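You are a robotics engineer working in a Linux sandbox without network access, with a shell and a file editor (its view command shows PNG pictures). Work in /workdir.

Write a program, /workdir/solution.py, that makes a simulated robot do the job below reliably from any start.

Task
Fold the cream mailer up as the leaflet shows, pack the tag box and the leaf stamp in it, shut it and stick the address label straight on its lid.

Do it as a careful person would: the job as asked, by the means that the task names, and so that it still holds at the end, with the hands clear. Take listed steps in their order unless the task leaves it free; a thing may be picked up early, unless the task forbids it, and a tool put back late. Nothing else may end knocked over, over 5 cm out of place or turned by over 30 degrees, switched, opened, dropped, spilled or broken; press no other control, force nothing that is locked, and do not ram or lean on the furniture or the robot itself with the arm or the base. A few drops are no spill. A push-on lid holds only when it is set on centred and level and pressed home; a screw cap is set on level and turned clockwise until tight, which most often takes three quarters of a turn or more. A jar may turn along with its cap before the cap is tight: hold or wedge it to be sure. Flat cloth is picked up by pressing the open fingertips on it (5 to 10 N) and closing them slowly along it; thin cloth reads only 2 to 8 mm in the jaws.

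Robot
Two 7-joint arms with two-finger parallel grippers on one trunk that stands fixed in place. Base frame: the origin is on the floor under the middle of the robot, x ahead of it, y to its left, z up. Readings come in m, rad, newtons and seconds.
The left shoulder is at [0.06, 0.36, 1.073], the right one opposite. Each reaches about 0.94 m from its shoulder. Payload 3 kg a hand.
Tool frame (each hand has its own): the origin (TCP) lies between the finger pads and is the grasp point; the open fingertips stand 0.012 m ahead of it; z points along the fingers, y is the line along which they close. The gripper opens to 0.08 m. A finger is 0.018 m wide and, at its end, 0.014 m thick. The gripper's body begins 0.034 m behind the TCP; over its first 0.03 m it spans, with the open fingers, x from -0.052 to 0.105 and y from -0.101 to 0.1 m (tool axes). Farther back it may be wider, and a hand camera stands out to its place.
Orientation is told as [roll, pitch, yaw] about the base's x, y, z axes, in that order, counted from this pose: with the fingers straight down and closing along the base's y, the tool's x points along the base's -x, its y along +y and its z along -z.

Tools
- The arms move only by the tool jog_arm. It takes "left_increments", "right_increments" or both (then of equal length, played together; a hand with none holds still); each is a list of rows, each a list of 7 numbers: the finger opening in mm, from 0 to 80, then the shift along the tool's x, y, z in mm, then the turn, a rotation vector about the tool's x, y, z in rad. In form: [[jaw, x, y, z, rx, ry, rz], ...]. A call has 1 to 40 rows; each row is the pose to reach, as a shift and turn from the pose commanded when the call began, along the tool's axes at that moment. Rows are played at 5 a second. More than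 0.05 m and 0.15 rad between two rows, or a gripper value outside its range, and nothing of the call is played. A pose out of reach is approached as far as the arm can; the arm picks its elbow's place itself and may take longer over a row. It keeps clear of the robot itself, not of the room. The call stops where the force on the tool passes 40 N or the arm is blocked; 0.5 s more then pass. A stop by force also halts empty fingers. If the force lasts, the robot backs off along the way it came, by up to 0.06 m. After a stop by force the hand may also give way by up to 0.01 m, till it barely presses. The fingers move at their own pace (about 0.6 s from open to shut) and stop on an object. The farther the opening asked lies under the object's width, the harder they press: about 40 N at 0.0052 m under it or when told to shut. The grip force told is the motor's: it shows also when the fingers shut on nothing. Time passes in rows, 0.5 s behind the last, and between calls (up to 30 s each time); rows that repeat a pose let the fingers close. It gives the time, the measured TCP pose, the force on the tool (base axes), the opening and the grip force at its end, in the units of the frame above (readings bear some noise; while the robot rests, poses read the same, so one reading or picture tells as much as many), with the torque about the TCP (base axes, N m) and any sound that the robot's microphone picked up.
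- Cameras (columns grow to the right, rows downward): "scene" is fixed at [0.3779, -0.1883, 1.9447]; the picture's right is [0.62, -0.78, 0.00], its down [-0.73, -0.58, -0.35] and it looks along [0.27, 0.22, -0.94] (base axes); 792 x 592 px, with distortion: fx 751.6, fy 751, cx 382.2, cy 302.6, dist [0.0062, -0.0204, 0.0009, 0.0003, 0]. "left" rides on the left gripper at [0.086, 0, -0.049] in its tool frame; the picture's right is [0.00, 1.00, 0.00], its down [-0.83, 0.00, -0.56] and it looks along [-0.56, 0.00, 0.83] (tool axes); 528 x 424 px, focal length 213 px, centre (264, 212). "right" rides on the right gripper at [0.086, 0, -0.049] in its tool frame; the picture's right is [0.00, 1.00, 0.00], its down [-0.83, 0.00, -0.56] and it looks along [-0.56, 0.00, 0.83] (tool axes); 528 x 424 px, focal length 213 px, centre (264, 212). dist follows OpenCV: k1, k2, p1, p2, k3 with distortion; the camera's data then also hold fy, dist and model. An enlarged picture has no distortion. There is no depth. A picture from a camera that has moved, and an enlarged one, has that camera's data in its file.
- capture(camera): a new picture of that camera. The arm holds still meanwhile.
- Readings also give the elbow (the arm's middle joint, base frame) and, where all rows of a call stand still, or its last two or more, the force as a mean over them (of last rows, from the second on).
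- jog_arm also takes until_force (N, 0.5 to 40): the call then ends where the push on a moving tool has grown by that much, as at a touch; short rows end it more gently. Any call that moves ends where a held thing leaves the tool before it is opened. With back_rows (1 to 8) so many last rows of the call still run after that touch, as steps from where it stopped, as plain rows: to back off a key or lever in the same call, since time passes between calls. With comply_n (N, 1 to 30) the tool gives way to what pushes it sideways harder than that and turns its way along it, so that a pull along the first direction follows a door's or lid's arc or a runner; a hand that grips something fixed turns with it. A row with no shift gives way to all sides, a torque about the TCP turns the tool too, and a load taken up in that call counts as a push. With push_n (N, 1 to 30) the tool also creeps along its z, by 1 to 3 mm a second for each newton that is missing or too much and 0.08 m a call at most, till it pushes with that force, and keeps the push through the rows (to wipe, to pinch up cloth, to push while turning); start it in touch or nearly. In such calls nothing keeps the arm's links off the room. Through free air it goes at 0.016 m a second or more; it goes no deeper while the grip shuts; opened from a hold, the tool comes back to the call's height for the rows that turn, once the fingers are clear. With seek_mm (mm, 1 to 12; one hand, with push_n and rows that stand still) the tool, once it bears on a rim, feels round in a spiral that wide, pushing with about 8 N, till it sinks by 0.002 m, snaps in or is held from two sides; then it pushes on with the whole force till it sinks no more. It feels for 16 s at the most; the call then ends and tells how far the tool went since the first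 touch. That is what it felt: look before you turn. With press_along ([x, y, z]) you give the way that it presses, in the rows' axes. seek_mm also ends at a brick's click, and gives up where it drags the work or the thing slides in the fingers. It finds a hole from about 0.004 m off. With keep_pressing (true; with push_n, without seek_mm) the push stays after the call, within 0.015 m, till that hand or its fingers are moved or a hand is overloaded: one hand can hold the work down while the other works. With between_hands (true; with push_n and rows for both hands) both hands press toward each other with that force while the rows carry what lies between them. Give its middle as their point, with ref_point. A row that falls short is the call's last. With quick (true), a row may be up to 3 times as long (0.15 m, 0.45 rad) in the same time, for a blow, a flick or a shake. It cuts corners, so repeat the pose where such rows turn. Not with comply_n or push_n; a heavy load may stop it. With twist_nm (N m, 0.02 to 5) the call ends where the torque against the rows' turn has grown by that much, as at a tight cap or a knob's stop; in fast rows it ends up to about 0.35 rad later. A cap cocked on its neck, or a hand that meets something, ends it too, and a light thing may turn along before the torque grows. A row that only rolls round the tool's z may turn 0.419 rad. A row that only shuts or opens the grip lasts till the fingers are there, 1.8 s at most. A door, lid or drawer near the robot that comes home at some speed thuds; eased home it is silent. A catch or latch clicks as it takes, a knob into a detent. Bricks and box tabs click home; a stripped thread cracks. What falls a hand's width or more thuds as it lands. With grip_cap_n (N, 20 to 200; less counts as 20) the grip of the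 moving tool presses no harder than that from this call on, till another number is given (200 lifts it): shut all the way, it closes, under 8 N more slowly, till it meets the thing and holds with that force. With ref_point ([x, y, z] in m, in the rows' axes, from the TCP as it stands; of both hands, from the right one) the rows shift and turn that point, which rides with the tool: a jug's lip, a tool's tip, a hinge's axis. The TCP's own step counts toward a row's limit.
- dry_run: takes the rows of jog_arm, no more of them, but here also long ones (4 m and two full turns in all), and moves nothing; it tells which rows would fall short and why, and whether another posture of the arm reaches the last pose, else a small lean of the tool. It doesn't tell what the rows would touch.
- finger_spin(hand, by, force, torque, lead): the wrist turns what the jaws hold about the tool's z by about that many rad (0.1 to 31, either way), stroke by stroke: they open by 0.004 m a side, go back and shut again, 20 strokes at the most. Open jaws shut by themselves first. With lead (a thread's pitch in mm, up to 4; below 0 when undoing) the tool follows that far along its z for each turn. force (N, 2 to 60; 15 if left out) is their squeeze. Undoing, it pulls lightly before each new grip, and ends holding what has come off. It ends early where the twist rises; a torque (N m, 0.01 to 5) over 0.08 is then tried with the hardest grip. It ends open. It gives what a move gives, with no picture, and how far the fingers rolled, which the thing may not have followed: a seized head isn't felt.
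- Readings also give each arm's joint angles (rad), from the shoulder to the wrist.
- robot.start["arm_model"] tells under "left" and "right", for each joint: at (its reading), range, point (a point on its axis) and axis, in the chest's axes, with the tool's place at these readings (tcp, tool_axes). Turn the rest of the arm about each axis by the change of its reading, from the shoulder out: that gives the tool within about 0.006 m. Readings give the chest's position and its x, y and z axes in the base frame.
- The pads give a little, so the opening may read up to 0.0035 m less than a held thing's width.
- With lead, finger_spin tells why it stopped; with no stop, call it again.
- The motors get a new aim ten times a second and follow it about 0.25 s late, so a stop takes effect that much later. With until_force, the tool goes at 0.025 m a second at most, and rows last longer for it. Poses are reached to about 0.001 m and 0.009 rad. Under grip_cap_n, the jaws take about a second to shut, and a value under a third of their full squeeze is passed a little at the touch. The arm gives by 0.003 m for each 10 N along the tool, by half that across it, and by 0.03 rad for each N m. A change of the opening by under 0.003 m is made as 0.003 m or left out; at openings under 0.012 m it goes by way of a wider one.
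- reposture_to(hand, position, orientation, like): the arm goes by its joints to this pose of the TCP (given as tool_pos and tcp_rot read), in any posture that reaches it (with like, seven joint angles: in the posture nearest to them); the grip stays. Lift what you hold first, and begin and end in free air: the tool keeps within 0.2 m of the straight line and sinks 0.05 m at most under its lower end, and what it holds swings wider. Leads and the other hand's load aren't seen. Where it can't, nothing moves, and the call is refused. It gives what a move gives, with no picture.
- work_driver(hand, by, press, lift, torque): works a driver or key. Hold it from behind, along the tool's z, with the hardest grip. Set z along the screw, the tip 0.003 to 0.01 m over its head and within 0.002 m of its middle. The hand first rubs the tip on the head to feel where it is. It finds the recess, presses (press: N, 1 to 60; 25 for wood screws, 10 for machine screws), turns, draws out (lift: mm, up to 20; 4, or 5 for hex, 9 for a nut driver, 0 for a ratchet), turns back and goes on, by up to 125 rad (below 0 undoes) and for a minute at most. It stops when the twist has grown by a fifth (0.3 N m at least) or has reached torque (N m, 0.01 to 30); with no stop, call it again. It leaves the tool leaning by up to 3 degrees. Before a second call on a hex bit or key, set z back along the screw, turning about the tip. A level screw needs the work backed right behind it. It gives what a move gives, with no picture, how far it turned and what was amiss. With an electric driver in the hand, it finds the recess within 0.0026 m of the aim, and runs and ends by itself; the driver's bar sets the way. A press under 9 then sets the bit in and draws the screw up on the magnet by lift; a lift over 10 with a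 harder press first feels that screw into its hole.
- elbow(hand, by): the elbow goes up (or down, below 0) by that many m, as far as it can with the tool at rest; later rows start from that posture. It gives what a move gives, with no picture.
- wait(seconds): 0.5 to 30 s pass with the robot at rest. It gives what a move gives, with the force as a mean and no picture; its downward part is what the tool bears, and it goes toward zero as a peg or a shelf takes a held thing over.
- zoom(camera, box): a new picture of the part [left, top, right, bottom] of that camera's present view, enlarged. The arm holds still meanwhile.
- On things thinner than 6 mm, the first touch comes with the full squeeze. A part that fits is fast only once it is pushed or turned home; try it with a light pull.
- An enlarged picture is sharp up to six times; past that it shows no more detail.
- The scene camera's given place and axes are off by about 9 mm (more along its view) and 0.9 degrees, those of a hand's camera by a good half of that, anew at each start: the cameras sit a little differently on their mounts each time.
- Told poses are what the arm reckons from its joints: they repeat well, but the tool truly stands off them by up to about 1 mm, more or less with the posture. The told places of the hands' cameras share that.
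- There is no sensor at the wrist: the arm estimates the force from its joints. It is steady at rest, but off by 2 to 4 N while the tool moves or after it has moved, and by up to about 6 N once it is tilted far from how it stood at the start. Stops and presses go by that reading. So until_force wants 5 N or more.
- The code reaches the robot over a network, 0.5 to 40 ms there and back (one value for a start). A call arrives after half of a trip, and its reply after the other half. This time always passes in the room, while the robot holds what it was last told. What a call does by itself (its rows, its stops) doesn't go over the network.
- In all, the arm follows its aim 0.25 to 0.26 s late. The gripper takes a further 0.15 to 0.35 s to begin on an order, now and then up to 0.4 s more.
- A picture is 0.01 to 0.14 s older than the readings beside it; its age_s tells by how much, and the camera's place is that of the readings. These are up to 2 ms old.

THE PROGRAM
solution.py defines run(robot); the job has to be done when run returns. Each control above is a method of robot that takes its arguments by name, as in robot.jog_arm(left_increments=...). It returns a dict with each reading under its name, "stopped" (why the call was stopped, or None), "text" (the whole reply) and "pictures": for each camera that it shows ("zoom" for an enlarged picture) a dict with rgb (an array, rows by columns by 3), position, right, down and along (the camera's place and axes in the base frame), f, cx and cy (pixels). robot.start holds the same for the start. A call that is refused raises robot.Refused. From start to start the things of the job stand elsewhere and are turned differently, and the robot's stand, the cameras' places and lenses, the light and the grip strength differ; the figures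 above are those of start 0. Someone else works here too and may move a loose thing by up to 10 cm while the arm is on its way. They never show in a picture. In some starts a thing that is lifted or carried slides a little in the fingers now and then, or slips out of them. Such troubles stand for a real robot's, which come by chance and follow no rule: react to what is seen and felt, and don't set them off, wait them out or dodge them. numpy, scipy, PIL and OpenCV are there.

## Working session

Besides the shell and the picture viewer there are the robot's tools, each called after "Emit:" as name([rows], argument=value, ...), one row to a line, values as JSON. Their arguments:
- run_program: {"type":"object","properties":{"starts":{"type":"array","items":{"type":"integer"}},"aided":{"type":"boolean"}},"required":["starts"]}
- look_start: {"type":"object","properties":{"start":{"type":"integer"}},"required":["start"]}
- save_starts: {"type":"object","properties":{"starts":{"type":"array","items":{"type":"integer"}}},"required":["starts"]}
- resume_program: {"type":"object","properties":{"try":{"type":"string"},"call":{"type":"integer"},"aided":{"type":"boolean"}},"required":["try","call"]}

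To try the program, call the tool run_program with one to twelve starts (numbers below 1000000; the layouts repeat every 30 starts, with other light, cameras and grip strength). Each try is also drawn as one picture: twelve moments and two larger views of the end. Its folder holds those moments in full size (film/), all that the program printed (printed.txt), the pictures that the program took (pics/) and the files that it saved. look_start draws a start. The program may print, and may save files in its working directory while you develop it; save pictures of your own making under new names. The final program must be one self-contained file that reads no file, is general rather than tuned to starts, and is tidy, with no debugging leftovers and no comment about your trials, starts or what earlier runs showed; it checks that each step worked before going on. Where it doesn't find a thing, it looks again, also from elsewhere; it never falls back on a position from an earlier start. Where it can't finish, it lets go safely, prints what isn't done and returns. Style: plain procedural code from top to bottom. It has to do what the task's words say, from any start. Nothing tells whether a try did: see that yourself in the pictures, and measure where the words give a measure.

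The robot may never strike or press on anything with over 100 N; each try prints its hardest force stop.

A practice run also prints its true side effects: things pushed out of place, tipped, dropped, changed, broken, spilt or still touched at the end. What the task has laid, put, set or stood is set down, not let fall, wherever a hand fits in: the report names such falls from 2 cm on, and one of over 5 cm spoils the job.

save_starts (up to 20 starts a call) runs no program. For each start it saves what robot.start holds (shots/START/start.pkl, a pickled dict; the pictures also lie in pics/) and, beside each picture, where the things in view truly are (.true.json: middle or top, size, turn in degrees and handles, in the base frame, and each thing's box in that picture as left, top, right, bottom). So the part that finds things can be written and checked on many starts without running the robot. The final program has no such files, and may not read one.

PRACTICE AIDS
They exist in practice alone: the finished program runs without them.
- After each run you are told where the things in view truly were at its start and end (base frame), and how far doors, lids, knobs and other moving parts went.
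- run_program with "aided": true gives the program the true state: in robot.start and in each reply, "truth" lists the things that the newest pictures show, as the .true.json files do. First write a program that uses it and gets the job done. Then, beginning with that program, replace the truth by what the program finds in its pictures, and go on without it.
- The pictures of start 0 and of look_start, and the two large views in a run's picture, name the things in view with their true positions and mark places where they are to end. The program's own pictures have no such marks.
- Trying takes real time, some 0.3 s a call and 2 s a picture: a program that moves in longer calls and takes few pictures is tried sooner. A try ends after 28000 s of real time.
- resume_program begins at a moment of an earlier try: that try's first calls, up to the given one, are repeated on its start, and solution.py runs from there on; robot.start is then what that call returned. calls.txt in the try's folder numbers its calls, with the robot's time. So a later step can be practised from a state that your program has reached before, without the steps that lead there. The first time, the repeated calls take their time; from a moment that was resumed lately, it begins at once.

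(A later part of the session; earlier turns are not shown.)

```bash
cd /workdir; cat dev/motion.py dev/model.py
```

```text
import re

import cv2
import numpy as np
from scipy.optimize import least_squares
from scipy.spatial.transform import Rotation

U, V, W = np.eye(3)
DOWNWARD = np.diag([-1.0, 1.0, -1.0])
HAND = {1: 'left', -1: 'right'}
TABLE = 740.0
TIP = 12.0
FINGER = 14.0
CARD = 2.7
MID = CARD / 2
state = {}


class Trouble(Exception):
    """A step that cannot be finished."""


def vec(*xyz):
    return np.array(xyz, float)


def unit(v):
    return np.asarray(v, float) / np.linalg.norm(v)


def turn(axis, degrees):
    return Rotation.from_rotvec(unit(axis) * np.radians(degrees)).as_matrix()


def cos(degrees):
    return np.cos(np.radians(degrees))


def sin(degrees):
    return np.sin(np.radians(degrees))


# ---------------------------------------------------------------- arm motion
# Lengths are in mm. A pose is (TCP position, tool axes, jaw opening) in the base frame.

def begin(robot):
    state.update(robot=robot, reading=robot.start, aim={}, load=None, mount={s: np.zeros(6) for s in HAND}, calibrated=False)
    state.update(origin=vec(560, 240, TABLE), frame=np.eye(3), angles=dict.fromkeys(PANELS, 0.0))
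    for s in HAND:
        state['aim'][s] = measured(s)


def measured(s):
    reading, hand = state['reading'], HAND[s]
    axes = Rotation.from_euler('xyz', reading[hand + '_tcp_rot']).as_matrix() @ DOWNWARD
    jaw = float(np.clip(1000 * reading[hand + '_gripper_width'], 0, 80))
    return 1000 * np.array(reading[hand + '_tool_pos']), axes, jaw


def force(s):
    return np.array(state['reading'][HAND[s] + '_ft_force'])


def sounds():
    return ''.join(line for line in state['reading']['text'].splitlines() if line.startswith('heard'))


def as_row(s, pose):
    origin, axes, _ = state['aim'][s]
    shift = axes.T @ (pose[0] - origin)
    spin = Rotation.from_matrix(axes.T @ pose[1]).as_rotvec()
    return [float(x) for x in (pose[2], *shift, *spin)]


def rows_through(s, poses, speed=200.0):
    """Poses five a second that lead from the present aim through the given ones."""
    rows, last = [], state['aim'][s]
    for pose in poses:
        spin = Rotation.from_matrix(last[1].T @ pose[1]).as_rotvec()
        count = max(np.linalg.norm(pose[0] - last[0]) / (speed / 5), np.linalg.norm(spin) / 0.14, 1)
        count = int(np.ceil(count - 1e-6))
        for k in np.arange(1, count + 1) / count:
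            rows.append((last[0] + k * (pose[0] - last[0]), last[1] @ Rotation.from_rotvec(k * spin).as_matrix(), pose[2]))
        last = pose
    return rows


def play(paths, loose=False, **options):
    """Play rows for one or both hands; return why the robot stopped early, or None.

    With `loose`, the rows go on when card that the fingers were only pushing gets away from them.
    """
    count = max(len(rows) for rows in paths.values())
    paths = {s: rows + rows[-1:] * (count - len(rows)) for s, rows in paths.items()}
    first, repeats, state['heard'] = 0, 0, ''
    while first < count:
        batch = {s: rows[first:first + 40] for s, rows in paths.items()}
        increments = {HAND[s] + '_increments': [as_row(s, pose) for pose in rows] for s, rows in batch.items()}
        state['reading'] = state['robot'].jog_arm(**increments, **options)
        text, stopped = state['reading']['text'], state['reading']['stopped']
        heard = state['heard'] + sounds()
        for s, rows in batch.items():
            state['aim'][s] = rows[-1]
        trace(batch)
        if stopped or 'out of reach' in text:
            recover(batch)
        state['heard'] = heard
        if stopped and loose and 'held thing' in stopped and repeats < 4:
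            first += int(re.search(r'stopped in row (\d+)', text).group(1)) - 1
            repeats += 1
        elif stopped or 'out of reach' in text:
            return stopped or 'out of reach'
        else:
            first += 40
    return None


def recover(moved):
    """After a stop the robot aims at where its hands are; a hand that was holding the work presses again."""
    wanted = state['aim']
    state['aim'] = {s: (*measured(s)[:2], wanted[s][2]) for s in HAND}
    for s in HAND:
        if s not in moved and np.linalg.norm(wanted[s][0] - state['aim'][s][0]) > 3 and not state.get('recovering'):
            state['recovering'] = True
            move(s, wanted[s], speed=15, loose=True)
            state['recovering'] = False


def move(s, *poses, speed=200.0, **options):
    return play({s: rows_through(s, poses, speed)}, **options)


def move_both(routes, speed=200.0):
    return play({s: rows_through(s, poses, speed) for s, poses in routes.items()})


def pause(seconds):
    state['reading'] = state['robot'].wait(seconds=seconds)
    state['heard'] = sounds()


def settle(s):
    """If a hand in free air stands off its aim, tell the robot the aim outright, so that both agree on it again."""
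    position, axes, _ = state['aim'][s]
    if np.linalg.norm(measured(s)[0] - position) < 1.2:
        return
    orientation = Rotation.from_matrix(axes @ DOWNWARD).as_euler('xyz')
    joints = state['reading'][HAND[s] + '_joint angles']
    try:
        state['reading'] = state['robot'].reposture_to(hand=HAND[s], position=list(position / 1000), orientation=list(orientation), like=joints)
    except state['robot'].Refused:
        return
    trace({s: [state['aim'][s]]})


def elbow_up(s):
    state['reading'] = state['robot'].elbow(hand=HAND[s], by=0.1)
    trace({s: [state['aim'][s]]})


def jaws(s, opening, **options):
    move(s, *[(*state['aim'][s][:2], opening)] * 2, **options)
    return measured(s)[2]


def shifted(pose, shift, jaw=None):
    return pose[0] + np.asarray(shift, float), pose[1], pose[2] if jaw is None else jaw


def raised(pose, height):
    """The pose with its TCP at least that high over the table."""
    return shifted(pose, W * max(0.0, TABLE + height - pose[0][2]))


def travel(goals, height=150.0):
    """Take hands up to at least the given height, across, and only then down to that height over their goals."""
    routes = {}
    for s, goal in goals.items():
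        level = max(height, min(state['aim'][s][0][2] - TABLE, 260))
        routes[s] = [raised(state['aim'][s], height), raised(goal, level), raised(goal, height)]
    move_both(routes)
    for s in goals:
        settle(s)


# ---------------------------------------------------------------- poses in the mailer's frame
# u runs from the front wall to the lid, v to the left, w up; the origin is under the middle of the base.

def hand_axes(camera, toward=U, lean=0.0):
    """A hand pointing down with its camera on the given side, its body then leant toward a direction."""
    upright = np.column_stack([camera, np.cross(-W, camera), -W])
    return turn(np.cross(W, toward), lean) @ upright


def pose_at(point, axes, jaw=0.0, side=None, reach=0.0, depth=TIP):
    """The pose that puts a spot of the fingers on a point.

    The spot lies `depth` ahead of the TCP and `reach` from it along the jaws, toward `side`.
    """
    tcp = np.asarray(point, float) - depth * axes[:, 2]
    if side is not None:
        tcp = tcp - reach * axes[:, 1] * np.sign(axes[:, 1] @ side)
    return state['origin'] + state['frame'] @ tcp, state['frame'] @ axes, float(jaw)


def touching(point, push, axes, jaw=0.0):
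    """The pose in which the fingertips, pushing in the given direction, just touch a point."""
    n = axes.T @ unit(push)
    corner = vec(5, FINGER + jaw / 2, 0) * np.tanh(n / 0.1) + vec(0, 0, TIP - 4) + 4 * vec(n[0], 0, n[2]) / max(np.hypot(n[0], n[2]), 0.2)
    return pose_at(point - axes @ corner, axes, jaw, depth=0.0)


def local(point):
    return state['frame'].T @ (point - state['origin'])


def heading():
    return np.degrees(np.arctan2(state['frame'][1, 0], state['frame'][0, 0]))


def on_flap(hinge, out, up, angle, radius, behind=0.0):
    """A point of a flap that is folded by `angle`, `behind` its middle plane on the outer side."""
    return hinge + radius * (cos(angle) * out + sin(angle) * up) + behind * (sin(angle) * out - cos(angle) * up)


# ---------------------------------------------------------------- the mailer's panels
# Each panel: its parent, a point of its crease, the way it points when flat, and its outline (u, v).

def mirrored(half):
    return half + [(u, -v) for u, v in reversed(half)]


def mailer_panels():
    panels = {
        'base': (None, None, None, mirrored([(-59, 93), (59, 93)])),
        'front': ('base', (-59, 0), -U, mirrored([(-108, 0), (-110, 7.5), (-118.3, 11), (-118.3, 90), (-59, 90)])),
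        'back': ('base', (59, 0), U, mirrored([(59, 90), (118, 90)])),
        'lid': ('back', (118, 0), U, mirrored([(118, 82.6), (233, 82.6)])),
        'tuck': ('lid', (233, 0), U, mirrored([(233, 77.6), (268, 77.6), (280.7, 72.3), (286, 59.6)])),
    }
    ear = [(62.5, 90), (116.5, 90), (114.5, 120.5), (100.5, 145.5), (66, 145.5), (62.8, 142)]
    wing = [(120.5, 82.6), (226.5, 82.6), (219, 111), (208.5, 132.4), (170, 132.4), (147.7, 119.8), (133, 107), (124.5, 94)]
    for s in HAND:
        panels['front ear', s] = 'front', (0, s * 90), s * V, [(-u, s * v) for u, v in ear]
        panels['back ear', s] = 'back', (0, s * 90), s * V, [(u, s * v) for u, v in ear]
        panels['wing', s] = 'lid', (0, s * 82.6), s * V, [(u, s * v) for u, v in wing]
        panels['outer', s] = 'base', (0, s * 93), s * V, [(-60.6, s * 93), (-60.6, s * 152), (60.6, s * 152), (60.6, s * 93)]
        panels['top', s] = ('outer', s), (0, s * 152), s * V, [(-56, s * 152), (-56, s * 159), (56, s * 159), (56, s * 152)]
        panels['inner', s] = ('top', s), (0, s * 159), s * V, [(-56.2, s * 159), (-53.5, s * 217), (53.5, s * 217), (56.2, s * 159)]
    return panels


def rectangle(length, width, centre=(0, 0)):
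    return np.array([(-1, -1), (1, -1), (1, 1), (-1, 1)]) * vec(length, width) / 2 + centre


def along_outline(corners, spacing, hole=False):
    """Points spread along an outline and its direction at each, running with the material on the left."""
    corners = np.array([(u, v, 0.0) for u, v in corners])
    if (np.cross(corners, np.roll(corners, -1, 0))[:, 2].sum() < 0) != hole:
        corners = corners[::-1]
    points, tangents = [], []
    for a, b in zip(corners, np.roll(corners, -1, 0)):
        count = int(np.linalg.norm(b - a) / spacing + 0.3)
        points += [a + (b - a) * (k + 0.5) / count for k in range(count)]
        tangents += [unit(b - a)] * count if count else []
    return np.array(points), np.array(tangents)


def blank_map():
    """The flat blank at half a millimetre a cell, each cell holding its panel's number, or -1."""
    cells = np.full((1200, 1200), -1, np.int32)
    for number, panel in enumerate(PANELS.values()):
        cv2.fillPoly(cells, [np.round(32 * (np.array(panel[3])[:, ::-1] + 300)).astype(np.int32)], number, shift=4)
    return cells


def panel_at(flat_points):
    cell = np.clip(np.round(2 * (flat_points[:, :2] + 300)), 0, 1199).astype(int)
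    return BLANK[cell[:, 0], cell[:, 1]]


def blank_edges():
    """Points on all outlines and slots: place, direction, panel, and the flap whose crease it is (or -1)."""
    outlines = [along_outline(panel[3], 5) for panel in PANELS.values()]
    owners = list(range(len(PANELS))) + [0] * 4
    outlines += [along_outline(rectangle(25, 4.5, centre), 5, hole=True) for centre in rectangle(63, 174.5)]
    points, tangents = (np.vstack(part) for part in zip(*outlines))
    owner = np.repeat(owners, [len(part) for part, _ in outlines])
    beyond = panel_at(points + 0.8 * np.cross(tangents, W))
    return points, tangents, owner, np.where((beyond < 0) | (beyond == owner), -1, np.maximum(owner, beyond))


def panel_poses(origin, frame, angles):
    """For each panel, the turn and the shift that take points of the flat blank into the room."""
    poses = {None: (frame, origin)}
    for name, (parent, crease, out, _) in PANELS.items():
        spin, shift = poses[parent]
        if angles.get(name):
            pivot, fold = vec(*crease, MID), turn(np.cross(out, W), angles[name])
            spin, shift = spin @ fold, shift + spin @ (pivot - fold @ pivot)
        poses[name] = spin, shift
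    return (np.array(part) for part in zip(*(poses[name] for name in PANELS)))


def mailer_edges(eye, origin, frame, angles):
    """The edges of the faces turned to a camera: points, directions, and 1 where the face is the brighter side."""
    points, tangents, owner, crease = EDGES
    spins, shifts = panel_poses(origin, frame, angles)
    eyes = np.einsum('pij,pi->pj', spins, eye - shifts)[owner]
    side, outward = np.sign(eyes[:, 2] - MID)[:, None], np.cross(tangents, W)
    bend = np.array([angles.get(name, 0.0) for name in PANELS] + [0.0])[crease][:, None]
    flat = points + MID * (1 + side) * W - MID * side * sin(bend) * outward
    cut_shows = (crease < 0) & (((eyes - points) * outward).sum(1) > 0)
    lit = (crease < 0) & (side[:, 0] * spins[owner, 2, 2] > 0.9)
    return np.einsum('nij,nj->ni', spins[owner], flat) + shifts[owner], np.einsum('nij,nj->ni', spins[owner], side * tangents), 1.0 * (cut_shows | lit)


def edges_in_sight(eye, points, origin, frame, angles):
    """Which of the mailer's edges show: no other panel hides them, and they are no flat crease."""
    _, _, owner, crease = EDGES
    shows = np.array([angles.get(name, 0.0) for name in PANELS] + [90.0])[crease] > 55
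    for number, (spin, shift) in enumerate(zip(*panel_poses(origin, frame, angles))):
        near, far = (points - shift) @ spin - MID * W, (eye - shift) @ spin - MID * W
        part = near[:, 2] / (near[:, 2] - far[2] + 1e-9)
        shows &= (owner == number) | (part <= 0) | (part > 1) | (panel_at(near + part[:, None] * (far - near)) != number)
    return shows


PANELS = mailer_panels()
BLANK = blank_map()
EDGES = blank_edges()
```

```bash
cd /workdir; cat dev/see.py
```

```text
# ---------------------------------------------------------------- finding edges in pictures
# Edges are (points, directions, signs); the sign is 1 where the left side is the brighter, -1 the darker, else 0.

def as_view(s, picture):
    axes = np.column_stack([picture[name] for name in ('right', 'down', 'along')])
    colour = np.log(picture['rgb'].astype(np.float32) + 12)
    shades = np.dstack([colour.mean(2), 1.5 * (colour[..., 2] - colour[..., 0])])
    slopes = {}
    for blur in (0.8, 1.6, 3.0):
        smooth = cv2.GaussianBlur(shades, (0, 0), blur)
        slopes[blur] = 2.5 * (blur + 0.3) * np.dstack(np.gradient(smooth, axis=(1, 0)))
    view = dict(hand=s, told=(1000 * np.array(picture['position']), axes), f=picture['f'], centre=vec(picture['cx'], picture['cy']), colour=colour, slopes=slopes)
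    return mounted(view, state['mount'][s])


def take_view(s):
    return as_view(s, state['robot'].capture(camera=HAND[s])['pictures'][HAND[s]])


def mounted(view, mount):
    """The view with its camera shifted (mm) and turned (degrees) from the told place, in its own axes."""
    position, axes = view['told']
    return dict(view, eye=position + axes @ mount[:3], axes=axes @ Rotation.from_rotvec(np.radians(mount[3:])).as_matrix())


def project(view, points):
    seen = (points - view['eye']) @ view['axes']
    return view['centre'] + view['f'] * seen[..., :2] / np.maximum(seen[..., 2:], 1.0)


def in_picture(view, pixels):
    """Pixels inside the picture and above the rows that the hand's own fingers fill."""
    return (pixels.min(-1) > 3) & (pixels[..., 0] < view['colour'].shape[1] - 4) & (pixels[..., 1] < view['centre'][1] + 0.25 * view['f'])


def sample(image, pixels):
    pixels = pixels.astype(np.float32)
    return cv2.remap(image, pixels[..., 0], pixels[..., 1], cv2.INTER_LINEAR)


def edge_pixels(view, points, tangents):
    """Where edges show in a picture, and their outward normals there."""
    pixels = project(view, points)
    step = project(view, points + tangents) - pixels
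    return pixels, step[..., ::-1] * vec(-1, 1) / (np.linalg.norm(step, axis=-1, keepdims=True) + 1e-9)


def contrast(view, pixels, normals, signs, blur):
    """How strongly the picture changes across an edge, less what it changes along it."""
    slopes = sample(view['slopes'][blur], pixels)
    across = -slopes[..., :2] * normals[..., :1] - slopes[..., 2:] * normals[..., 1:]
    along = slopes[..., :2] * normals[..., 1:] - slopes[..., 2:] * normals[..., :1]
    strength = np.where(signs == 0, np.hypot(across[..., 0], across[..., 1]), signs * (across[..., 0] + 0.7 * across[..., 1]))
    return np.maximum(strength - np.hypot(along[..., 0], along[..., 1]), 0.0)


def support(view, points, tangents, signs, blur):
    """For each edge point, about 0.6 on a clear edge, -0.3 on a plain surface and 0 out of sight."""
    pixels, normals = edge_pixels(view, points, tangents)
    strength = contrast(view, pixels, normals, signs, blur)
    return in_picture(view, pixels) * (strength / (strength + 0.12) - 0.3)


def best_place(sights, pivot, reach, step, swing, blur):
    """Try shifts over the table and turns about a pivot; return those with which the edges fit their views best."""
    offsets = [np.arange(-r, r + step / 2, step) for r in np.broadcast_to(reach, 2)]
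    shifts = np.stack(np.meshgrid(*offsets, [0.0]), -1).reshape(-1, 1, 3)
    best = -np.inf, None, None
    for angle in np.linspace(-swing, swing, 2 * int(swing / (0.6 * step)) + 1):
        spin = turn(W, angle)
        scores = sum(support(view, (points - pivot) @ spin.T + pivot + shifts, tangents @ spin.T, signs, blur).sum(1) for view, (points, tangents, signs) in sights)
        if scores.max() > best[0]:
            best = scores.max(), shifts[scores.argmax(), 0], angle
    return best[1:]


def refine(sights_for, spread, values=None):
    """Find the values with which the model's edges lie on the pictures' edges; also return the share that do.

    sights_for(values) gives (view, edges) pairs, and `spread` tells how far from zero each value is expected.
    """
    spread = np.asarray(spread, float)
    values = np.zeros(len(spread)) if values is None else values
    for reach in (4.0, 3.0, 2.0, 2.0, 1.5):
        nudged = [sights_for(values + 0.02 * row) for row in np.diag(spread)]
        offsets, slopes, gaps, weights = np.arange(-reach, reach + 0.1, 0.25), [], [], []
        for k, (view, (points, tangents, signs)) in enumerate(sights_for(values)):
            pixels, normals = edge_pixels(view, points, tangents)
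            seen = in_picture(view, pixels)
            strength = contrast(view, pixels + offsets[:, None, None] * normals, normals, signs, 0.8)
            peak = (strength * np.exp(-(offsets[:, None] / (2 * reach)) ** 2)).argmax(0)
            clear = (peak > 0) & (peak < len(offsets) - 1) & (strength.max(0) > 0.06)
            slopes.append(np.array([((project(other[k][0], other[k][1][0]) - pixels) * normals).sum(1) / 0.02 for other in nudged]).T[seen])
            gaps.append(offsets[peak][seen])
            weights.append((clear * strength.max(0) / (strength.max(0) + 0.12))[seen])
        slopes, gaps, weights = np.vstack(slopes), np.hstack(gaps), np.hstack(weights)
        change = np.zeros(len(spread))
        for _ in range(6):
            trust = 0.3 * weights / (1 + ((gaps - slopes @ change) / (0.35 * reach)) ** 2)
            change = np.linalg.solve(slopes.T * trust @ slopes + np.eye(len(spread)), slopes.T @ (trust * gaps) - values / spread)
        values = values + change * spread
    return values, ((weights > 0) & (np.abs(gaps) < 1.3)).sum() / max(len(gaps), 20)


# ---------------------------------------------------------------- finding the mailer

def mailer_sight(view, origin, frame, angles, shows=None):
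    edges = mailer_edges(view['eye'], origin, frame, angles)
    if shows is None:
        shows = edges_in_sight(view['eye'], edges[0], origin, frame, angles)
    return view, [part[shows] for part in edges]


def shown_edges(view):
    pose = state['origin'], state['frame'], state['angles']
    return edges_in_sight(view['eye'], mailer_edges(view['eye'], *pose)[0], *pose)


def shift_mailer(shift, angle):
    state.update(origin=state['origin'] + shift, frame=turn(W, angle) @ state['frame'])


def search_mailer(views, reach, step, swing, blur, without=()):
    """Search the table around the present estimate, leaving out the flaps whose angle is in doubt."""
    known = ~np.isin(EDGES[2], [list(PANELS).index(name) for name in without])
    known &= np.arange(len(known)) % max(1, round(step / 1.5)) == 0
    sights = [mailer_sight(view, state['origin'], state['frame'], state['angles'], shown_edges(view) & known) for view in views]
    shift_mailer(*best_place(sights, state['origin'], reach, step, swing, blur))


def search_angle(view, name, low, high):
    def score(angle):
        points, tangents, signs = mailer_sight(view, state['origin'], state['frame'], {**state['angles'], name: angle})[1]
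        return support(view, points[None], tangents, signs, 0.8).sum()

    state['angles'][name] = float(max(range(low, high + 1), key=score))


def refine_mailer(views, calibrate=False):
    """Fit the mailer's place and bent creases to one hand's views, with `calibrate` its camera's mount too; return how well it fits."""
    s = views[0]['hand']
    bent = [name for name, angle in state['angles'].items() if abs(angle) > 3]
    shows = [shown_edges(mounted(view, state['mount'][s])) for view in views]

    def unpacked(values):
        angles = state['angles'] | {name: state['angles'][name] + change for name, change in zip(bent, values[3:])}
        mount = state['mount'][s] + (values[-6:] if calibrate else 0.0)
        return mount, state['origin'] + vec(*values[:2], 0), turn(W, values[2]) @ state['frame'], angles

    def sights(values):
        mount, *pose = unpacked(values)
        return [mailer_sight(mounted(view, mount), *pose, shown) for view, shown in zip(views, shows)]

    values, share = refine(sights, [4, 4, 2] + [2] * len(bent) + [6, 6, 9, 0.6, 0.6, 0.6] * calibrate)
    state['mount'][s], state['origin'], state['frame'], state['angles'] = unpacked(values)
    return share


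def look(s, *names, low=0, high=115):
    """Update the mailer's place from a hand's picture, and the angles of the named flaps; return the first of these."""
    view = state['view'] = take_view(s)
    search_mailer([view], 15, 1.5, 6, 1.6, without=names)
    for name in names:
        search_angle(view, name, low, high)
    if refine_mailer([view]) < 0.72:
        raise Trouble('the mailer is not where it was')
    return state['angles'][names[0]] if names else None


def find_mailer(view, reach=120, swing=45):
    """Search widely for the mailer in a picture from high up; while it lies flat, the camera's mount is fitted too."""
    before = dict(origin=state['origin'], frame=state['frame'], angles=dict(state['angles']), mount=dict(state['mount']))
    search_mailer([view], reach, 6, swing, 3.0)
    search_mailer([view], 8, 1.5, 4, 1.6)
    if max(refine_mailer([view], calibrate=not state['calibrated']) for _ in range(2)) > 0.72:
        return True
    state.update(before)
    return False


# ---------------------------------------------------------------- finding the other things
# Each thing: the size of its pale top, its width and height, and a test of its colour (logs of red, green, blue).
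THINGS = {
    'tag box': ((83.5, 41.5), 48, 17, lambda r, g, b: (g - b > 0.45) & (g - r > 0.1) | (g - b > 0.85) & (r - g < 0.35)),
    'leaf stamp': ((45, 45), 45, 18, lambda r, g, b: r - g > 0.7),
    'label': ((66, 84), 66, 75, lambda r, g, b: (np.abs(r - b) < 0.2) & (g > np.median(g) + 0.35)),
}
BOARD_SIZE, BOARD_TOP = (320, 200), TABLE + 9


def fit_rectangle(view, size, centre, turned, sign, reach, swing):
    """Find a level rectangle near a guess; return its centre, its heading and how well it fits."""
    corners, tangents = along_outline(rectangle(*size), max(size) / 30)

    def sights(values):
        spin = turn(W, turned + values[3])
        return [(view, (centre + values[:3] + corners @ spin.T, tangents @ spin.T, np.full(len(corners), sign)))]

    step, blur = (2.5, 1.6) if reach < 60 else (5, 3.0)
    shift, angle = best_place(sights(np.zeros(4)), centre, reach, step, swing, blur)
    centre, turned = centre + shift, turned + angle
    values, share = refine(sights, [5, 5, 4, 3])
    return centre + values[:3], turned + values[3], share


def colour_patch(view, name, middle, extent):
    """The middle of the largest patch of a thing's colour within a level rectangle, or None."""
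    cells = np.stack(np.meshgrid(*(np.arange(-e, e, 1.5) for e in extent), [0.0]), -1)[:, :, 0] + middle
    pixels = project(view, cells)
    mask = THINGS[name][3](*np.moveaxis(sample(view['colour'], pixels), -1, 0)) & in_picture(view, pixels)
    _, patches = cv2.connectedComponents(cv2.dilate(mask.astype(np.uint8), np.ones((7, 7), np.uint8)))
    sizes = np.bincount(patches[mask], minlength=1)
    if sizes.max() < 50:
        return None
    found = cells[mask & (patches == sizes.argmax())]
    return (found.min(0) + found.max(0)) / 2


def view_down_on(point, height):
    """A picture from the right hand's camera, held straight over a point."""
    goal = point + vec(76, 0, height - 60), hand_axes(-U, U, 10), 80.0
    travel({-1: goal}, 255)
    move(-1, goal)
    return take_view(-1)


def find_thing(name):
    """Look for a thing on the board, then beside it; return the middle of its top, its heading and the picture."""
    size, _, height, _ = THINGS[name]
    board = vec(*state['board'][:2], BOARD_TOP + height)
    for offset in ((-50, 0, 0), (50, 0, 0), (-50, 150, 0), (0, -100, 0)):
        spot = board + offset
        extent = (150, 90) if name == 'label' and not offset[1] else (200, 180)
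        guess = colour_patch(view_down_on(spot, 300 - height), name, spot, extent)
        if guess is None:
            continue
        view = view_down_on(guess, 200 - height)
        top, turned, share = fit_rectangle(view, size, guess, 0.0, 1, 42, 45 if size[0] == size[1] else 90)
        if share > 0.8:
            level = BOARD_TOP if top[2] - height > BOARD_TOP - 6 else TABLE
            return vec(*top[:2], level + height), turned, view
    raise Trouble(f'the {name} is not to be seen')


def find_table_edge(views):
    """The x of the table's near edge, between the robot and the blank."""
    points = np.array([(state['origin'][0] - 190, y, TABLE) for y in range(-300, 600, 8)])
    edges = points, np.tile(-V, (len(points), 1)), np.ones(len(points))
    shift, _ = best_place([(view, edges) for view in views], points.mean(0), (110, 0), 2, 2, 1.6)
    return points[0, 0] + shift[0]
```

```bash
cd /workdir; sed -n 1,330p dev/fold.py
```

```text
# ---------------------------------------------------------------- holding the mailer

def park(s, height=200.0):
    """Take a hand out to its side of the mailer."""
    travel({s: pose_at(vec(-50, s * 270, height), hand_axes(s * V), 60)}, height)


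def inspect(s, *names, **limits):
    """Look at the mailer from above one side."""
    travel({s: pose_at(vec(-10, s * 110, 250), hand_axes(s * V, s * V, 10), 80)}, 250)
    return look(s, *names, **limits)


def press(s, point, axes, jaw=0.0, depth=9.0, height=150.0):
    """Hold the flat blank down with the fingertips."""
    target = touching(point, -W, axes, jaw)
    travel({s: target}, height)
    move(s, shifted(target, 12 * W), shifted(target, 4 * W))
    move(s, shifted(target, -depth * W), speed=15)


def bear_down(s, depth):
    move(s, shifted(state['aim'][s], -depth * W), speed=15)


def lift_off(s):
    move(s, shifted(state['aim'][s], 18 * W), speed=60, loose=True)


def take_hold(s, grip, back, what, thickest=5.0, squeeze=0.0):
    """Come in along the fingers, shut them and check that card is between them."""
    move(s, shifted(grip, -back * grip[1][:, 2]), grip, speed=130)
    width = jaws(s, squeeze)
    if not 1.5 < width < thickest:
        raise Trouble(f'the {what} is not in the fingers')


def let_go(s, opening=28.0, back=55.0):
    jaws(s, opening)
    move(s, shifted(state['aim'][s], 6 * W - back * state['aim'][s][1][:, 2]))


def hold_front_wall(s, lean=15.0, height=38.0):
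    grip = pose_at(vec(-59, s * 55, height), hand_axes(s * V, s * V, lean), 34)
    travel({s: shifted(grip, -50 * grip[1][:, 2])}, 120)
    take_hold(s, grip, 50, 'front wall')


def hold_side_wall(s):
    grip = pose_at(vec(-38, s * 90, 40), hand_axes(-U, -U, 12), 32)
    travel({s: shifted(grip, -40 * grip[1][:, 2])}, 130)
    take_hold(s, grip, 40, 'side wall', thickest=13.0, squeeze=6.0)
    bear_down(s, 5)


def hold_lid(s, depth):
    """Grip the upright lid by its top corner and press the mailer onto the table with it."""
    grip = pose_at(vec(61, s * 86, 158), hand_axes(s * V, s * V, 48), 64, depth=0.0)
    travel({s: shifted(grip, state['frame'] @ vec(-31, s * 120, 0))}, 195)
    take_hold(s, grip, 70, 'lid')
    bear_down(s, depth)


def release():
    """Put back what is carried, let go of the mailer and take both hands clear."""
    if state['load'] is not None:
        travel({-1: state['load']})
        move(-1, state['load'], speed=60, loose=True)
        state['load'] = None
    for s in HAND:
        _, axes, width = measured(s)
        if state['aim'][s][2] < width - 1.5:
            jaws(s, min(80, width + 30))
        move(s, shifted(state['aim'][s], -50 * axes[:, 2]), speed=80, loose=True)
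    for s in HAND:
        park(s, 260)


# ---------------------------------------------------------------- placing the blank

def survey():
    """Find the blank, the board and the table's edge, and choose where to fold and where to pack."""
    for s in HAND:
        elbow_up(s)
    for x, y, height in ((560, 200, 410), (600, 260, 380), (520, 150, 430)):
        travel({s: (vec(x, s * y, TABLE + height), hand_axes(-U, U, 4), 80.0) for s in HAND}, 300)
        views = [take_view(s) for s in HAND]
        state['board'], turned, share = fit_rectangle(views[1], BOARD_SIZE, vec(640, -190, BOARD_TOP), 0.0, -1, 170, 18)
        if share > 0.55 and find_mailer(views[0], 180, 55):
            break
    else:
        raise Trouble('the blank and the board are not to be seen')
    board_side = state['board'][1] + (100 * cos(turned) + 160 * abs(sin(turned)))
    edge = find_table_edge(views)
    x = min(state['origin'][0], max(525, edge + 85))
    state['place'] = vec(x, np.clip(board_side + 305, 135, max(240, board_side + 259)), TABLE)
    state['packing place'] = vec(max(525, edge + 78), max(board_side + 200, 120), TABLE)
    travel({-1: (vec(450, -330, 0), DOWNWARD, 80.0)}, 260)


def locate():
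    """Find the mailer from high up, wherever it has got to."""
    for u, v in ((-60, 30), (-20, 110), (-110, -20)):
        travel({1: pose_at(vec(u, v, 290), hand_axes(-U), 80)}, 290)
        if find_mailer(take_view(1)):
            return
    raise Trouble('the mailer is not to be seen')


def in_place():
    return np.linalg.norm(state['origin'] - state['place']) < 12 and abs(heading()) < 3


def slide_blank():
    """Draw the flat blank by its two sides in turn to where both hands reach all of it, square to the robot."""
    for _ in range(12):
        locate()
        if in_place():
            return
        spots = vec(48, 142, CARD), vec(48, -142, CARD)
        ways = [state['place'] + spot - state['origin'] - state['frame'] @ spot for spot in spots]
        spot, way = max(zip(spots, ways), key=lambda pair: np.linalg.norm(pair[1]) - 0.3 * pair[1][0])
        camera = unit(state['frame'].T @ way) * np.sign(way @ (V - U))
        aside = np.cross(W, camera)
        press(1, spot, hand_axes(camera, aside * np.sign(aside @ (V - U) + 1e-6), 18), depth=5.0, height=90)
        move(1, shifted(state['aim'][1], 1.05 * way), speed=30, loose=True)
        lift_off(1)
        shift_mailer(way / 2, 0.0)
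    raise Trouble('the blank does not go where it is slid')


def carry_tray():
    """Slide the mailer into place by the front wall, which the left hand holds, and let go."""
    position, axes, jaw = state['aim'][1]
    position, axes = state['place'] + local(position), state['frame'].T @ axes
    move(1, (position, axes, jaw), speed=80, loose=True)
    state.update(origin=state['place'], frame=np.eye(3))
    let_go(1)


def regain():
    """After a mishap: hands clear, find the mailer again and bring it back to its place."""
    release()
    if 'place' not in state:
        return
    if state['angles']['front'] < 70:
        return slide_blank()
    locate()
    inspect(1)
    if not in_place() and state['angles']['lid'] < 30:
        hold_front_wall(1, lean=32, height=42)
        carry_tray()
        inspect(1)
    park(1)


def calibrate_cameras():
    """Fit each hand camera's mount to its pictures of the flat blank from three sides."""
    for s in HAND:
        park(-s, 250)
        views = []
        for u, v, w, camera in ((-60, 20, 250, -U), (60, 130, 120, -U), (20, 90, 150, s * V), (60, 120, 200, U)):
            move(s, pose_at(vec(u, s * v, w), hand_axes(camera), 80))
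            settle(s)
            views.append(take_view(s))
        move(s, pose_at(vec(0, s * 170, 210), hand_axes(s * V), 80))
        if not find_mailer(views[0]) or max(refine_mailer(views, calibrate=True) for _ in range(4)) < 0.85:
            raise Trouble('the pictures of the blank do not agree')
    state['calibrated'] = True


# ---------------------------------------------------------------- raising flaps off the table

def feel_table(s, spot, axes):
    """The height at which the table reads under this hand, felt through the card."""
    tip = pose_at(spot + CARD * W, axes)
    move(s, shifted(tip, 12 * W), shifted(tip, 4 * W))
    for _ in range(3):
        move(s, shifted(tip, 2.5 * W))
        stopped = move(s, shifted(tip, -2 * W), speed=3)
        floor = local(measured(s)[0])[2] - TIP - CARD
        move(s, shifted(tip, 6 * W))
        if not stopped:
            break
    return floor


def lift_edge(s, hinge, out, length, axes, floor, squeeze, feel, top, hold):
    """Push a finger's corner against a flap's edge and carry the edge up by friction."""
    def corner(point):
        return pose_at(point, axes, side=-out, reach=FINGER)

    edge = hinge + length * out + (floor - MID) * W
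    move(s, corner(edge + 10 * out + 9 * W), corner(edge + 10 * out + 4 * W), speed=100)
    move(s, corner(edge + 8 * out + 1.6 * W), corner(edge + 3 * out + 1.6 * W), speed=12)
    skim = (2.1 - (local(measured(s)[0])[2] - TIP - floor)) * W
    move(s, corner(edge + 2 * out + skim), corner(edge - feel * out + skim), speed=8)
    slack = (local(measured(s)[0]) - edge) @ out - FINGER
    log('   floor', round(floor, 2), 'height', round(local(measured(s)[0])[2] - TIP - floor, 2), 'slack', round(slack, 2))
    start = hinge + slack * out + (floor + 0.2) * W
    move(s, *[corner(on_flap(start, out, W, angle, length - squeeze, 0.8)) for angle in (0, 3, *np.linspace(10, top, top // 8))], loose=True)
    pause(hold)
    move(s, *[corner(on_flap(hinge, out, W, angle, length + gap)) for angle, gap in ((top - 4, 12), (top - 25, 35))], speed=100, loose=True)


def raise_flap(s, name, hinge, out, length, camera, least, floor=None, squeeze=3.5, feel=4.5, top=80, hold=2.0):
    """Lift a flap off the table until it stays up by at least `least` degrees."""
    axes = hand_axes(camera)
    for attempt in range(6):
        travel({s: pose_at(hinge + (length + 20) * out, axes, 70)}, 125)
        if look(s, name) >= least:
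            return
        if floor is None:
            floor = feel_table(s, hinge + (length - 18) * out - MID * W, axes)
        lift_edge(s, hinge, out, length, axes, floor - 0.15 * attempt, squeeze + 0.5 * attempt, feel + attempt, top, hold)
    raise Trouble(f'a flap ({name}) does not come up')


def fold_back_ear(s):
    """Push a raised back ear right over, so that it springs back to upright."""
    hinge, out, axes = vec(84, s * 90, MID), s * V, hand_axes(-U, s * V, 20)

    def corner(point):
        return pose_at(point, axes, side=-out, reach=FINGER)

    under = [hinge + 56 * (cos(a) * out + sin(a) * W) - 13 * W - 4 * out for a in range(35, 76, 10)]
    over = [on_flap(hinge, out, W, a, 42, MID) for a in np.linspace(85, 153, 9)]
    back = [on_flap(hinge, out, W, a, r, MID) for a, r in ((130, 42), (110, 42), (90, 42), (70, 48), (70, 80))]
    entry = hinge + 62 * out + 14 * W
    for _ in range(3):
        if state['angles']['back ear', s] > 80:
            return
        move(s, corner(entry + 12 * out + 50 * W), corner(entry))
        move(s, *map(corner, [entry - 12 * out] + under + over), speed=50, loose=True)
        pause(10)
        move(s, *map(corner, back), speed=80, loose=True)
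        travel({s: pose_at(vec(60, s * 190, 0), hand_axes(-U), 70)}, 120)
        look(s, ('back ear', s), low=20)
    raise Trouble('a back ear does not stand')


def crease_side(s):
    """Stand up the back ear and raise the inner wall on one side."""
    holding = hand_axes(-s * V, -s * V, 25)
    travel({s: pose_at(vec(84, s * 170, 0), hand_axes(-U), 70), -s: pose_at(vec(-20, -s * 100, 0), holding, 60)})
    press(-s, vec(-20, -s * 30, CARD), holding, 60, depth=7.5)
    raise_flap(s, ('back ear', s), vec(84, s * 90, MID), s * V, 56, -U, least=24)
    fold_back_ear(s)
    raise_flap(s, ('inner', s), vec(-20, s * 159, MID), s * V, 58, -U, least=30, hold=6.0)
    lift_off(-s)


def fold_front_wall():
    """Scoop the slightly raised front wall up with the narrow side of the fingers and push it right over."""
    hinge, out = vec(-59, -4, MID), -U

    def axes(a):
        return hand_axes(out, out, np.interp(a, (60, 150), (12, 27)))

    def under(a, gap=0.0):
        tip = on_flap(hinge, out, W, a, 59 - np.interp(a, (20, 50), (4, 1)), MID) + gap * out + 9 * axes(a)[:, 0] + 13 * axes(a)[:, 2]
        return pose_at(tip + max(0, 4 - tip[2]) * W, axes(a))

    def over(a):
        return touching(on_flap(hinge, out, W, a, np.interp(a, (85, 125, 150), (48, 52, 47)), MID), -on_flap(0, out, W, a, 0, 1), axes(a))

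    move(1, shifted(under(12, 25), 70 * W), shifted(under(12, 25), 25 * W), shifted(under(12, 14), 4 * W), under(12, 10))
    move(1, *map(under, range(12, 77, 8)), *map(over, np.linspace(85, 149, 9)), speed=40, loose=True)
    pause(14)
    move(1, *map(over, (130, 110, 90, 75)), shifted(over(75), state['frame'] @ (20 * out + 30 * W)), speed=80, loose=True)


def stand_front_wall():
    """Lift the front wall by its edge and fold it over, while the right hand holds the base down."""
    holding = turn(V, 20) @ hand_axes(U, -V, 20)
    travel({-1: pose_at(vec(10, -200, 0), hand_axes(-V)), 1: pose_at(vec(-45, 24, 0), hand_axes(V))})
    floor = feel_table(1, vec(-45, 24, 0), hand_axes(V))
    travel({1: pose_at(vec(-138, 60, 0), hand_axes(V), 70)}, 125)
    press(-1, vec(10, -40, CARD), holding, depth=13.0)
    raise_flap(1, 'front', vec(-59, 24, MID), -U, 59, V, least=13, floor=floor, squeeze=5.5, feel=10, top=50, hold=3.0)
    for _ in range(4):
        lift_off(-1)
        if state['angles']['front'] > 76:
            return travel({-1: pose_at(vec(0, -170, 0), hand_axes(-V), 60)})
        press(-1, vec(13, -42, CARD), holding, depth=13.0, height=30)
        fold_front_wall()
        travel({1: pose_at(vec(-100, 70, 0), hand_axes(V), 70)}, 130)
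        look(1, 'front', low=5)
    raise Trouble('the front wall does not stand')


# ---------------------------------------------------------------- erecting the tray

def fold_front_ear(s):
    """Sweep a front ear round until it nearly lies on the front wall, while the other hand holds that wall."""
    axes, hinge = hand_axes(s * V, s * V, 8), vec(-59, s * 90, 37)

    def sweep(angle):
        return touching(on_flap(hinge, s * V, U, angle, 38, MID), -on_flap(0, s * V, U, angle, 0, 1), axes)

    travel({s: pose_at(vec(-75, s * 150, 0), hand_axes(s * V), 70)}, 130)
    hold_front_wall(-s)
    state['angles']['front'] = 90
    for _ in range(4):
        if look(s, ('front ear', s), low=-20) > 80:
            return let_go(-s)
        start = shifted(sweep(0), state['frame'] @ (-24 * U))
        travel({s: start}, 110)
        move(s, start)
        path = [sweep(a) for a in (*range(0, 150, 10), 153)]
        move(s, *path, speed=60, loose=True)
        pause(10)
        move(s, *path[:6:-1], raised(path[7], 110), speed=100, loose=True)
        travel({s: pose_at(vec(-75, s * 150, 0), hand_axes(s * V), 70)}, 130)
    raise Trouble('a front ear does not stay in')


def raise_back_wall():
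    """Turn the back wall up by its left ear in two goes; the right hand then holds it by the lid."""
    def held(angle, lean, jaw):
        return pose_at(on_flap(vec(59, 90, MID), U, W, angle, 33, -41), hand_axes(-U, U, lean), jaw, depth=0.0)

    travel({1: pose_at(vec(-20, 150, 0), hand_axes(V), 70)}, 200)
    hold_front_wall(-1)
    rest = max(0.0, look(1, 'back', high=90))
    travel({1: pose_at(vec(120, 90, 0), hand_axes(-U, U, 20), 34)}, 130)
    for start, end, lean in ((rest, 58, 46), (max(rest, 20), 89, 50)):
        jaws(1, 34)
```

```bash
cd /workdir; sed -n 331,660p dev/fold.py
```

```text
        take_hold(1, held(start, lean, 34), 40, 'back ear')
        move(1, *[held(angle, lean + start - angle, 0) for angle in np.linspace(start, end, 13)], speed=60)
        pause(3)
    state['angles'].update(back=85, lid=5)
    let_go(-1)
    hold_lid(-1, 11)
    let_go(1, 34, 60)


def seat_tabs(s, astride):
    """Press the rolled wall down with the palm, its halves held lightly together, until its tabs click home."""
    depth, clicked = 9.0, False
    for jaw in (8, 11.5, 7.5, 11.5, 8.5, 11.5):
        jaws(s, jaw, loose=True)
        for _ in range(4):
            stopped = move(s, astride(depth, jaw), astride(depth, jaw), speed=8, loose=True)
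            clicked = clicked or 'click' in state['heard']
            if stopped or force(s)[2] > 31 or clicked and jaw < 9:
                break
            depth -= min(3.0, (34 - force(s)[2]) / 2.6)
        depth += 3 * bool(stopped)
        pause(2)
        clicked = clicked or 'click' in state['heard']
        if clicked and jaw > 9:
            break
    return clicked


def roll_over(s):
    """Stand a side wall up, roll it over the ears and lock it in the slots."""
    upright = hand_axes(-U)

    def pulled(outer, inner, jaw=0.0):
        point = vec(-6, s * 93, MID)
        for angle, length in ((outer, 59), ((outer + inner) / 2, 7), (inner, 36)):
            point = on_flap(point, s * V, W, angle, length)
        return pose_at(point, hand_axes(-U, s * V, 90 - inner), jaw)

    def inner_finger(v, w, jaw, reach):
        return pose_at(vec(-6, s * v, w), upright, jaw, side=-s * V, reach=jaw / 2 + reach)

    def over(angle, radius, jaw, reach):
        _, v, w = on_flap(vec(0, 90, 60), W, -V, angle, radius, 3)
        return inner_finger(v, w, jaw, reach)

    def astride(w, jaw, v=90.5):
        return pose_at(vec(-6, s * v, w), upright, jaw)

    travel({s: pose_at(vec(-30, s * 150, 0), upright, 70)}, 160)
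    elbow_up(-s)
    look(s)
    take_hold(s, shifted(pulled(0, 64, 70), -2 * W), 60, 'inner wall')
    move(s, *[pulled(outer, min(64 + outer, 112)) for outer in range(0, 91, 6)], speed=80)
    pause(4)
    jaws(s, 60)
    move(s, inner_finger(75, 135, 70, FINGER))
    for _ in range(3):
        move(s, inner_finger(165, 135, 70, FINGER), inner_finger(165, 88, 70, FINGER))
        move(s, *[over(a, 45 + a / 13, 70, FINGER) for a in range(0, 91, 10)], speed=80, loose=True)
        move(s, *[over(a, 38, min(70, 38 * sin(a) + 3 * abs(cos(a)) + 6 + 0.4 * (135 - a)), 0) for a in np.linspace(90, 135, 7)], speed=60, loose=True)
        move(s, astride(33, 28, 83), astride(27, 20), astride(25, 16), astride(19, 16), speed=20, loose=True)
        locked = seat_tabs(s, astride)
        move(s, astride(30, 24), astride(40, 60), astride(135, 60), speed=100, loose=True)
        if locked:
            state['angles'].update({(part, s): 90 for part in ('outer', 'top', 'inner', 'front ear', 'back ear')})
            return
    raise Trouble('a side wall does not lock')


def close_left_side():
    raise_back_wall()
    roll_over(1)
    park(1)
    let_go(-1, 40, 70)
    park(-1)


def close_right_side():
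    inspect(1)
    hold_front_wall(1, lean=32, height=42)
    bear_down(1, 5)
    roll_over(-1)
    state['angles'].update(back=90, lid=0)
    state['place'] = state['packing place']
    travel({-1: pose_at(vec(-50, -330, 0), hand_axes(-U), 70)}, 190)
    bear_down(1, -4)
    carry_tray()
    park(1)


# ---------------------------------------------------------------- packing and shutting

def pick_up(name):
    """Take a thing by its sides; return the width held, or None."""
    _, width, _, _ = THINGS[name]
    top, turned, _ = find_thing(name)
    grip = top + (TIP - 9) * W, hand_axes(-vec(cos(turned), sin(turned), 0)), width + 26.0
    move(-1, shifted(grip, 70 * W), shifted(grip, 18 * W))
    if not move(-1, grip, speed=25, until_force=15) and abs(jaws(-1, 0) - width) < 5:
        state['load'] = shifted(grip, W, 0.0)
        return measured(-1)[2]
    jaws(-1, 80)
    return None


def pack(name, v):
    """Carry a thing from the board into the tray, and see that it lies there."""
    def over_tray(jaw):
        travel({-1: pose_at(vec(-15, v, 150), hand_axes(-U), jaw)}, 115)

    for _ in range(5):
        held = pick_up(name)
        if held is None:
            continue
        travel({-1: pose_at(vec(-15, min(-255, local(state['load'][0])[1]), 0), hand_axes(-U))}, 115)
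        over_tray(0)
        try:
            look(-1)
        except Trouble:
            park(-1)
            locate()
            park(1)
            over_tray(0)
        if measured(-1)[2] > held - 5:
            place = pose_at(vec(0, v, 19.5), hand_axes(-U))
            move(-1, shifted(place, 80 * W), shifted(place, 15 * W), speed=120)
            move(-1, place, speed=25, until_force=15)
        state['load'] = None
        jaws(-1, held + 7)
        move(-1, raised(state['aim'][-1], 115))
        over_tray(80)
        look(-1)
        if colour_patch(state['view'], name, state['origin'] + 20 * W, (52, 80)) is not None:
            return
    raise Trouble(f'the {name} is not in the tray')


def fold_tuck():
    """Push the tuck flap forward and down while the right hand holds the lid."""
    axes = hand_axes(-U)

    def sweep(angle):
        radius = np.interp(angle, (75, 105), (42, 33))
        return touching(on_flap(vec(61, 25, 175.3), W, -U, angle, radius, MID), -on_flap(0, W, -U, angle, 0, 1), axes)

    for _ in range(4):
        park(-1)
        if inspect(1, 'tuck') > 55:
            return
        hold_lid(-1, 8)
        start = shifted(sweep(0), state['frame'] @ (18 * U))
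        travel({1: start}, 265)
        move(1, start)
        path = [sweep(a) for a in range(0, 116, 10)] + [sweep(115)]
        move(1, *path, speed=60, loose=True)
        pause(8)
        move(1, *path[:5:-1], raised(path[6], 265), speed=100, loose=True)
        park(1, 255)
        let_go(-1, 40, 70)
    raise Trouble('the tuck flap does not stay folded')


def fold_wing(s):
    """Sweep a wing of the upright lid round until it nearly lies on the lid, while the other hand holds the tray."""
    axes = hand_axes(s * V, s * V, 65)

    def sweep(angle):
        hinge = vec(60 - 9 * cos(angle), s * 82.6, 122)
        return touching(on_flap(hinge, s * V, -U, angle, 40, MID), -on_flap(0, s * V, -U, angle, 0, 1), axes)

    travel({s: pose_at(vec(-50, s * 200, 0), hand_axes(s * V), 70)}, 170)
    hold_side_wall(-s)
    for _ in range(4):
        if inspect(s, ('wing', s)) > 86:
            return let_go(-s)
        start = shifted(sweep(0), state['frame'] @ (30 * U))
        aside = shifted(start, state['frame'] @ (s * 40 * V))
        move(s, pose_at(vec(-50, s * 200, 230), hand_axes(s * V, s * V, 20)))
        move(s, shifted(aside, state['frame'] @ (-70 * U + 20 * W)), aside, start)
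        path = [sweep(a) for a in (*range(0, 150, 10), 155)]
        move(s, *path, speed=60, loose=True)
        pause(11)
        move(s, *path[:7:-1], shifted(path[8], state['frame'] @ (s * 60 * V)), speed=100, loose=True)
        travel({s: pose_at(vec(-50, s * 200, 0), hand_axes(s * V), 70)}, 170)
    raise Trouble('a wing of the lid does not stay in')


def shut_lid():
    """Take lid and tuck flap between the fingers like a roof, lead the flap into the tray and press the lid home."""
    hinge = vec(61, 0, 60.35)

    def roof(tilt, fold, spare=0.0):
        axes = hand_axes(V, U, min(45, 53 - tilt))
        front = on_flap(on_flap(hinge, W, -U, tilt, 115), W, -U, tilt + fold, 31, MID)
        normal, back = on_flap(0, W, -U, tilt, 0, 1), axes[:, 1] * np.sign(axes[0, 1])
        jaw = (MID + spare - (front - hinge) @ normal) / (back @ normal)
        return pose_at(front + jaw / 2 * back, axes, jaw)

    def pushed(u, w, pitch, jaw):
        return pose_at(vec(u, 0, w), hand_axes(V, U, pitch), jaw, side=U, reach=jaw / 2)

    park(-1)
    for _ in range(3):
        lid = inspect(1, 'lid', low=-10, high=95)
        if lid > 85:
            return
        tuck = look(1, 'tuck', low=40)
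        tilt = min(lid + 15, 58)
        start = roof(lid, tuck - 20, 18)
        above = shifted(start, -45 * start[1][:, 2])
        travel({1: above}, 265)
        move(1, above, start)
        squeeze = ((lid, tuck, 12), (lid + 3, tuck + 3, 9), (tilt - 5, tuck + 8, 6), (tilt, 87, 3), (tilt, 95, 2), (tilt, 103, 1), (tilt, 112, 0))
        move(1, *[roof(*shape) for shape in squeeze], speed=30, loose=True)
        move(1, *[roof(angle, 112) for angle in np.linspace(tilt + 4, 72, 14)], speed=70, loose=True)
        move(1, pushed(-1, 78, -15, 53), pushed(-2, 75, -10, 56), pushed(-3, 72, -5, 62), speed=15, loose=True)
        move(1, pushed(-3, 70, -3, 70), pushed(-3, 68, -1, 79), pushed(-3, 68, -1, 79), speed=15, loose=True)
        move(1, pushed(-4, 62, 0, 79), pushed(-4, 54, 0, 79), speed=10, loose=True)
        pause(6)
        move(1, raised(state['aim'][1], 180), loose=True)
        shift_mailer(-8 * state['frame'][:, 0], 0.0)
        state['angles'].update(lid=91, tuck=88)
    raise Trouble('the lid does not stay shut')


# ---------------------------------------------------------------- the label

def pick_label():
    """Pinch the right corner of the label where it overhangs the feeder, and peel it off; return that corner's u on the lid."""
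    centre, turned, view = find_thing('label')
    deep, left = vec(cos(turned), sin(turned), 0), vec(-sin(turned), cos(turned), 0)
    beside = centre + np.array([[along * deep + across * left for across in range(-30, 31, 5)] for along in (-60, 60)])
    near, far = sample(view['colour'], project(view, beside)).mean(1) @ vec(-1, 0, 1)
    overhang = 1 if near > far else -1
    axes = hand_axes(-deep, -left, 67)
    grip = centre + 28 * overhang * deep - 28 * left + 5 * W - TIP * axes[:, 2], axes, 26.0
    away = shifted(grip, -40 * left + 12 * W)
    travel({-1: away}, 190)
    move(-1, away, shifted(grip, -18 * left + 3 * W), speed=120)
    move(-1, grip, speed=40)
    jaws(-1, 0)
    move(-1, shifted(state['aim'][-1], 15 * W), shifted(state['aim'][-1], 55 * W + 15 * overhang * deep), speed=25, loose=True)
    return 28 * overhang


def dab(u, v, axes):
    spot = touching(vec(u, v, 61.7), -W, axes)
    move(1, shifted(spot, 6 * W), speed=120)
    move(1, shifted(spot, -3.5 * W), shifted(spot, -3.5 * W), speed=20, loose=True)


def stick_label():
    """Lay the label's free end on the lid, press it on with the other hand, let go and press down the rest."""
    u = pick_label()

    def held(v, w, jaw=0.0):
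        return pose_at(vec(u, v, w), hand_axes(-U, -V, 62), jaw, depth=0.0)

    inspect(1)
    presser = hand_axes(V, V, 15)
    travel({-1: held(-46, 140)}, 160)
    move(-1, held(-46, 140))
    take_view(1)
    travel({1: pose_at(vec(0, 120, 130), presser)}, 160)
    move(-1, held(-46, 120), speed=100)
    move(-1, held(-46, 111), held(-50, 100), held(-53.5, 88), speed=20, loose=True)
    move(1, pose_at(vec(0, 14, 100), presser))
    dab(0, 14, presser)
    move(-1, *[held(-54, 92, 10)] * 3, loose=True)
    move(-1, held(-80, 94, 10), speed=20, loose=True)
    move(-1, held(-150, 170, 10))
    park(-1)
    lift_off(1)
    for v in np.linspace(16, -58, 8):
        dab(0, v, hand_axes(-U, V, 10))
        move(1, shifted(state['aim'][1], 10 * W))
    inspect(1)
    park(1)


# ---------------------------------------------------------------- the job

def attempt(step, *arguments):
    """Do a step; after a mishap, start it afresh, twice at the most."""
    for _ in range(2):
        try:
            return step(*arguments)
        except Trouble as trouble:
            log('!! TROUBLE', trouble)
            regain()
    return step(*arguments)


def run(robot):
    begin(robot)
    steps = [
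        ('find the blank', survey),
        ('slide it within reach', slide_blank),
        ('measure it', calibrate_cameras),
        ('crease its left side', crease_side, 1),
        ('crease its right side', crease_side, -1),
        ('stand the front wall up', stand_front_wall),
        ('fold the right front ear in', fold_front_ear, -1),
        ('fold the left front ear in', fold_front_ear, 1),
        ('raise the back wall and lock the left side', close_left_side),
        ('lock the right side', close_right_side),
        ('pack the tag box', pack, 'tag box', 28),
        ('pack the leaf stamp', pack, 'leaf stamp', -30),
        ('fold the tuck flap', fold_tuck),
        ('fold the left wing', fold_wing, 1),
        ('fold the right wing', fold_wing, -1),
        ('shut the lid', shut_lid),
        ('stick the label on', stick_label),
    ]
    try:
        while steps:
            log('==', steps[0][0])
            attempt(*steps[0][1:])
            steps.pop(0)
    except (Trouble, robot.Refused) as trouble:
        print(f'Stopped: {trouble}. Not done:', '; '.join(step[0] for step in steps))
        release()
```

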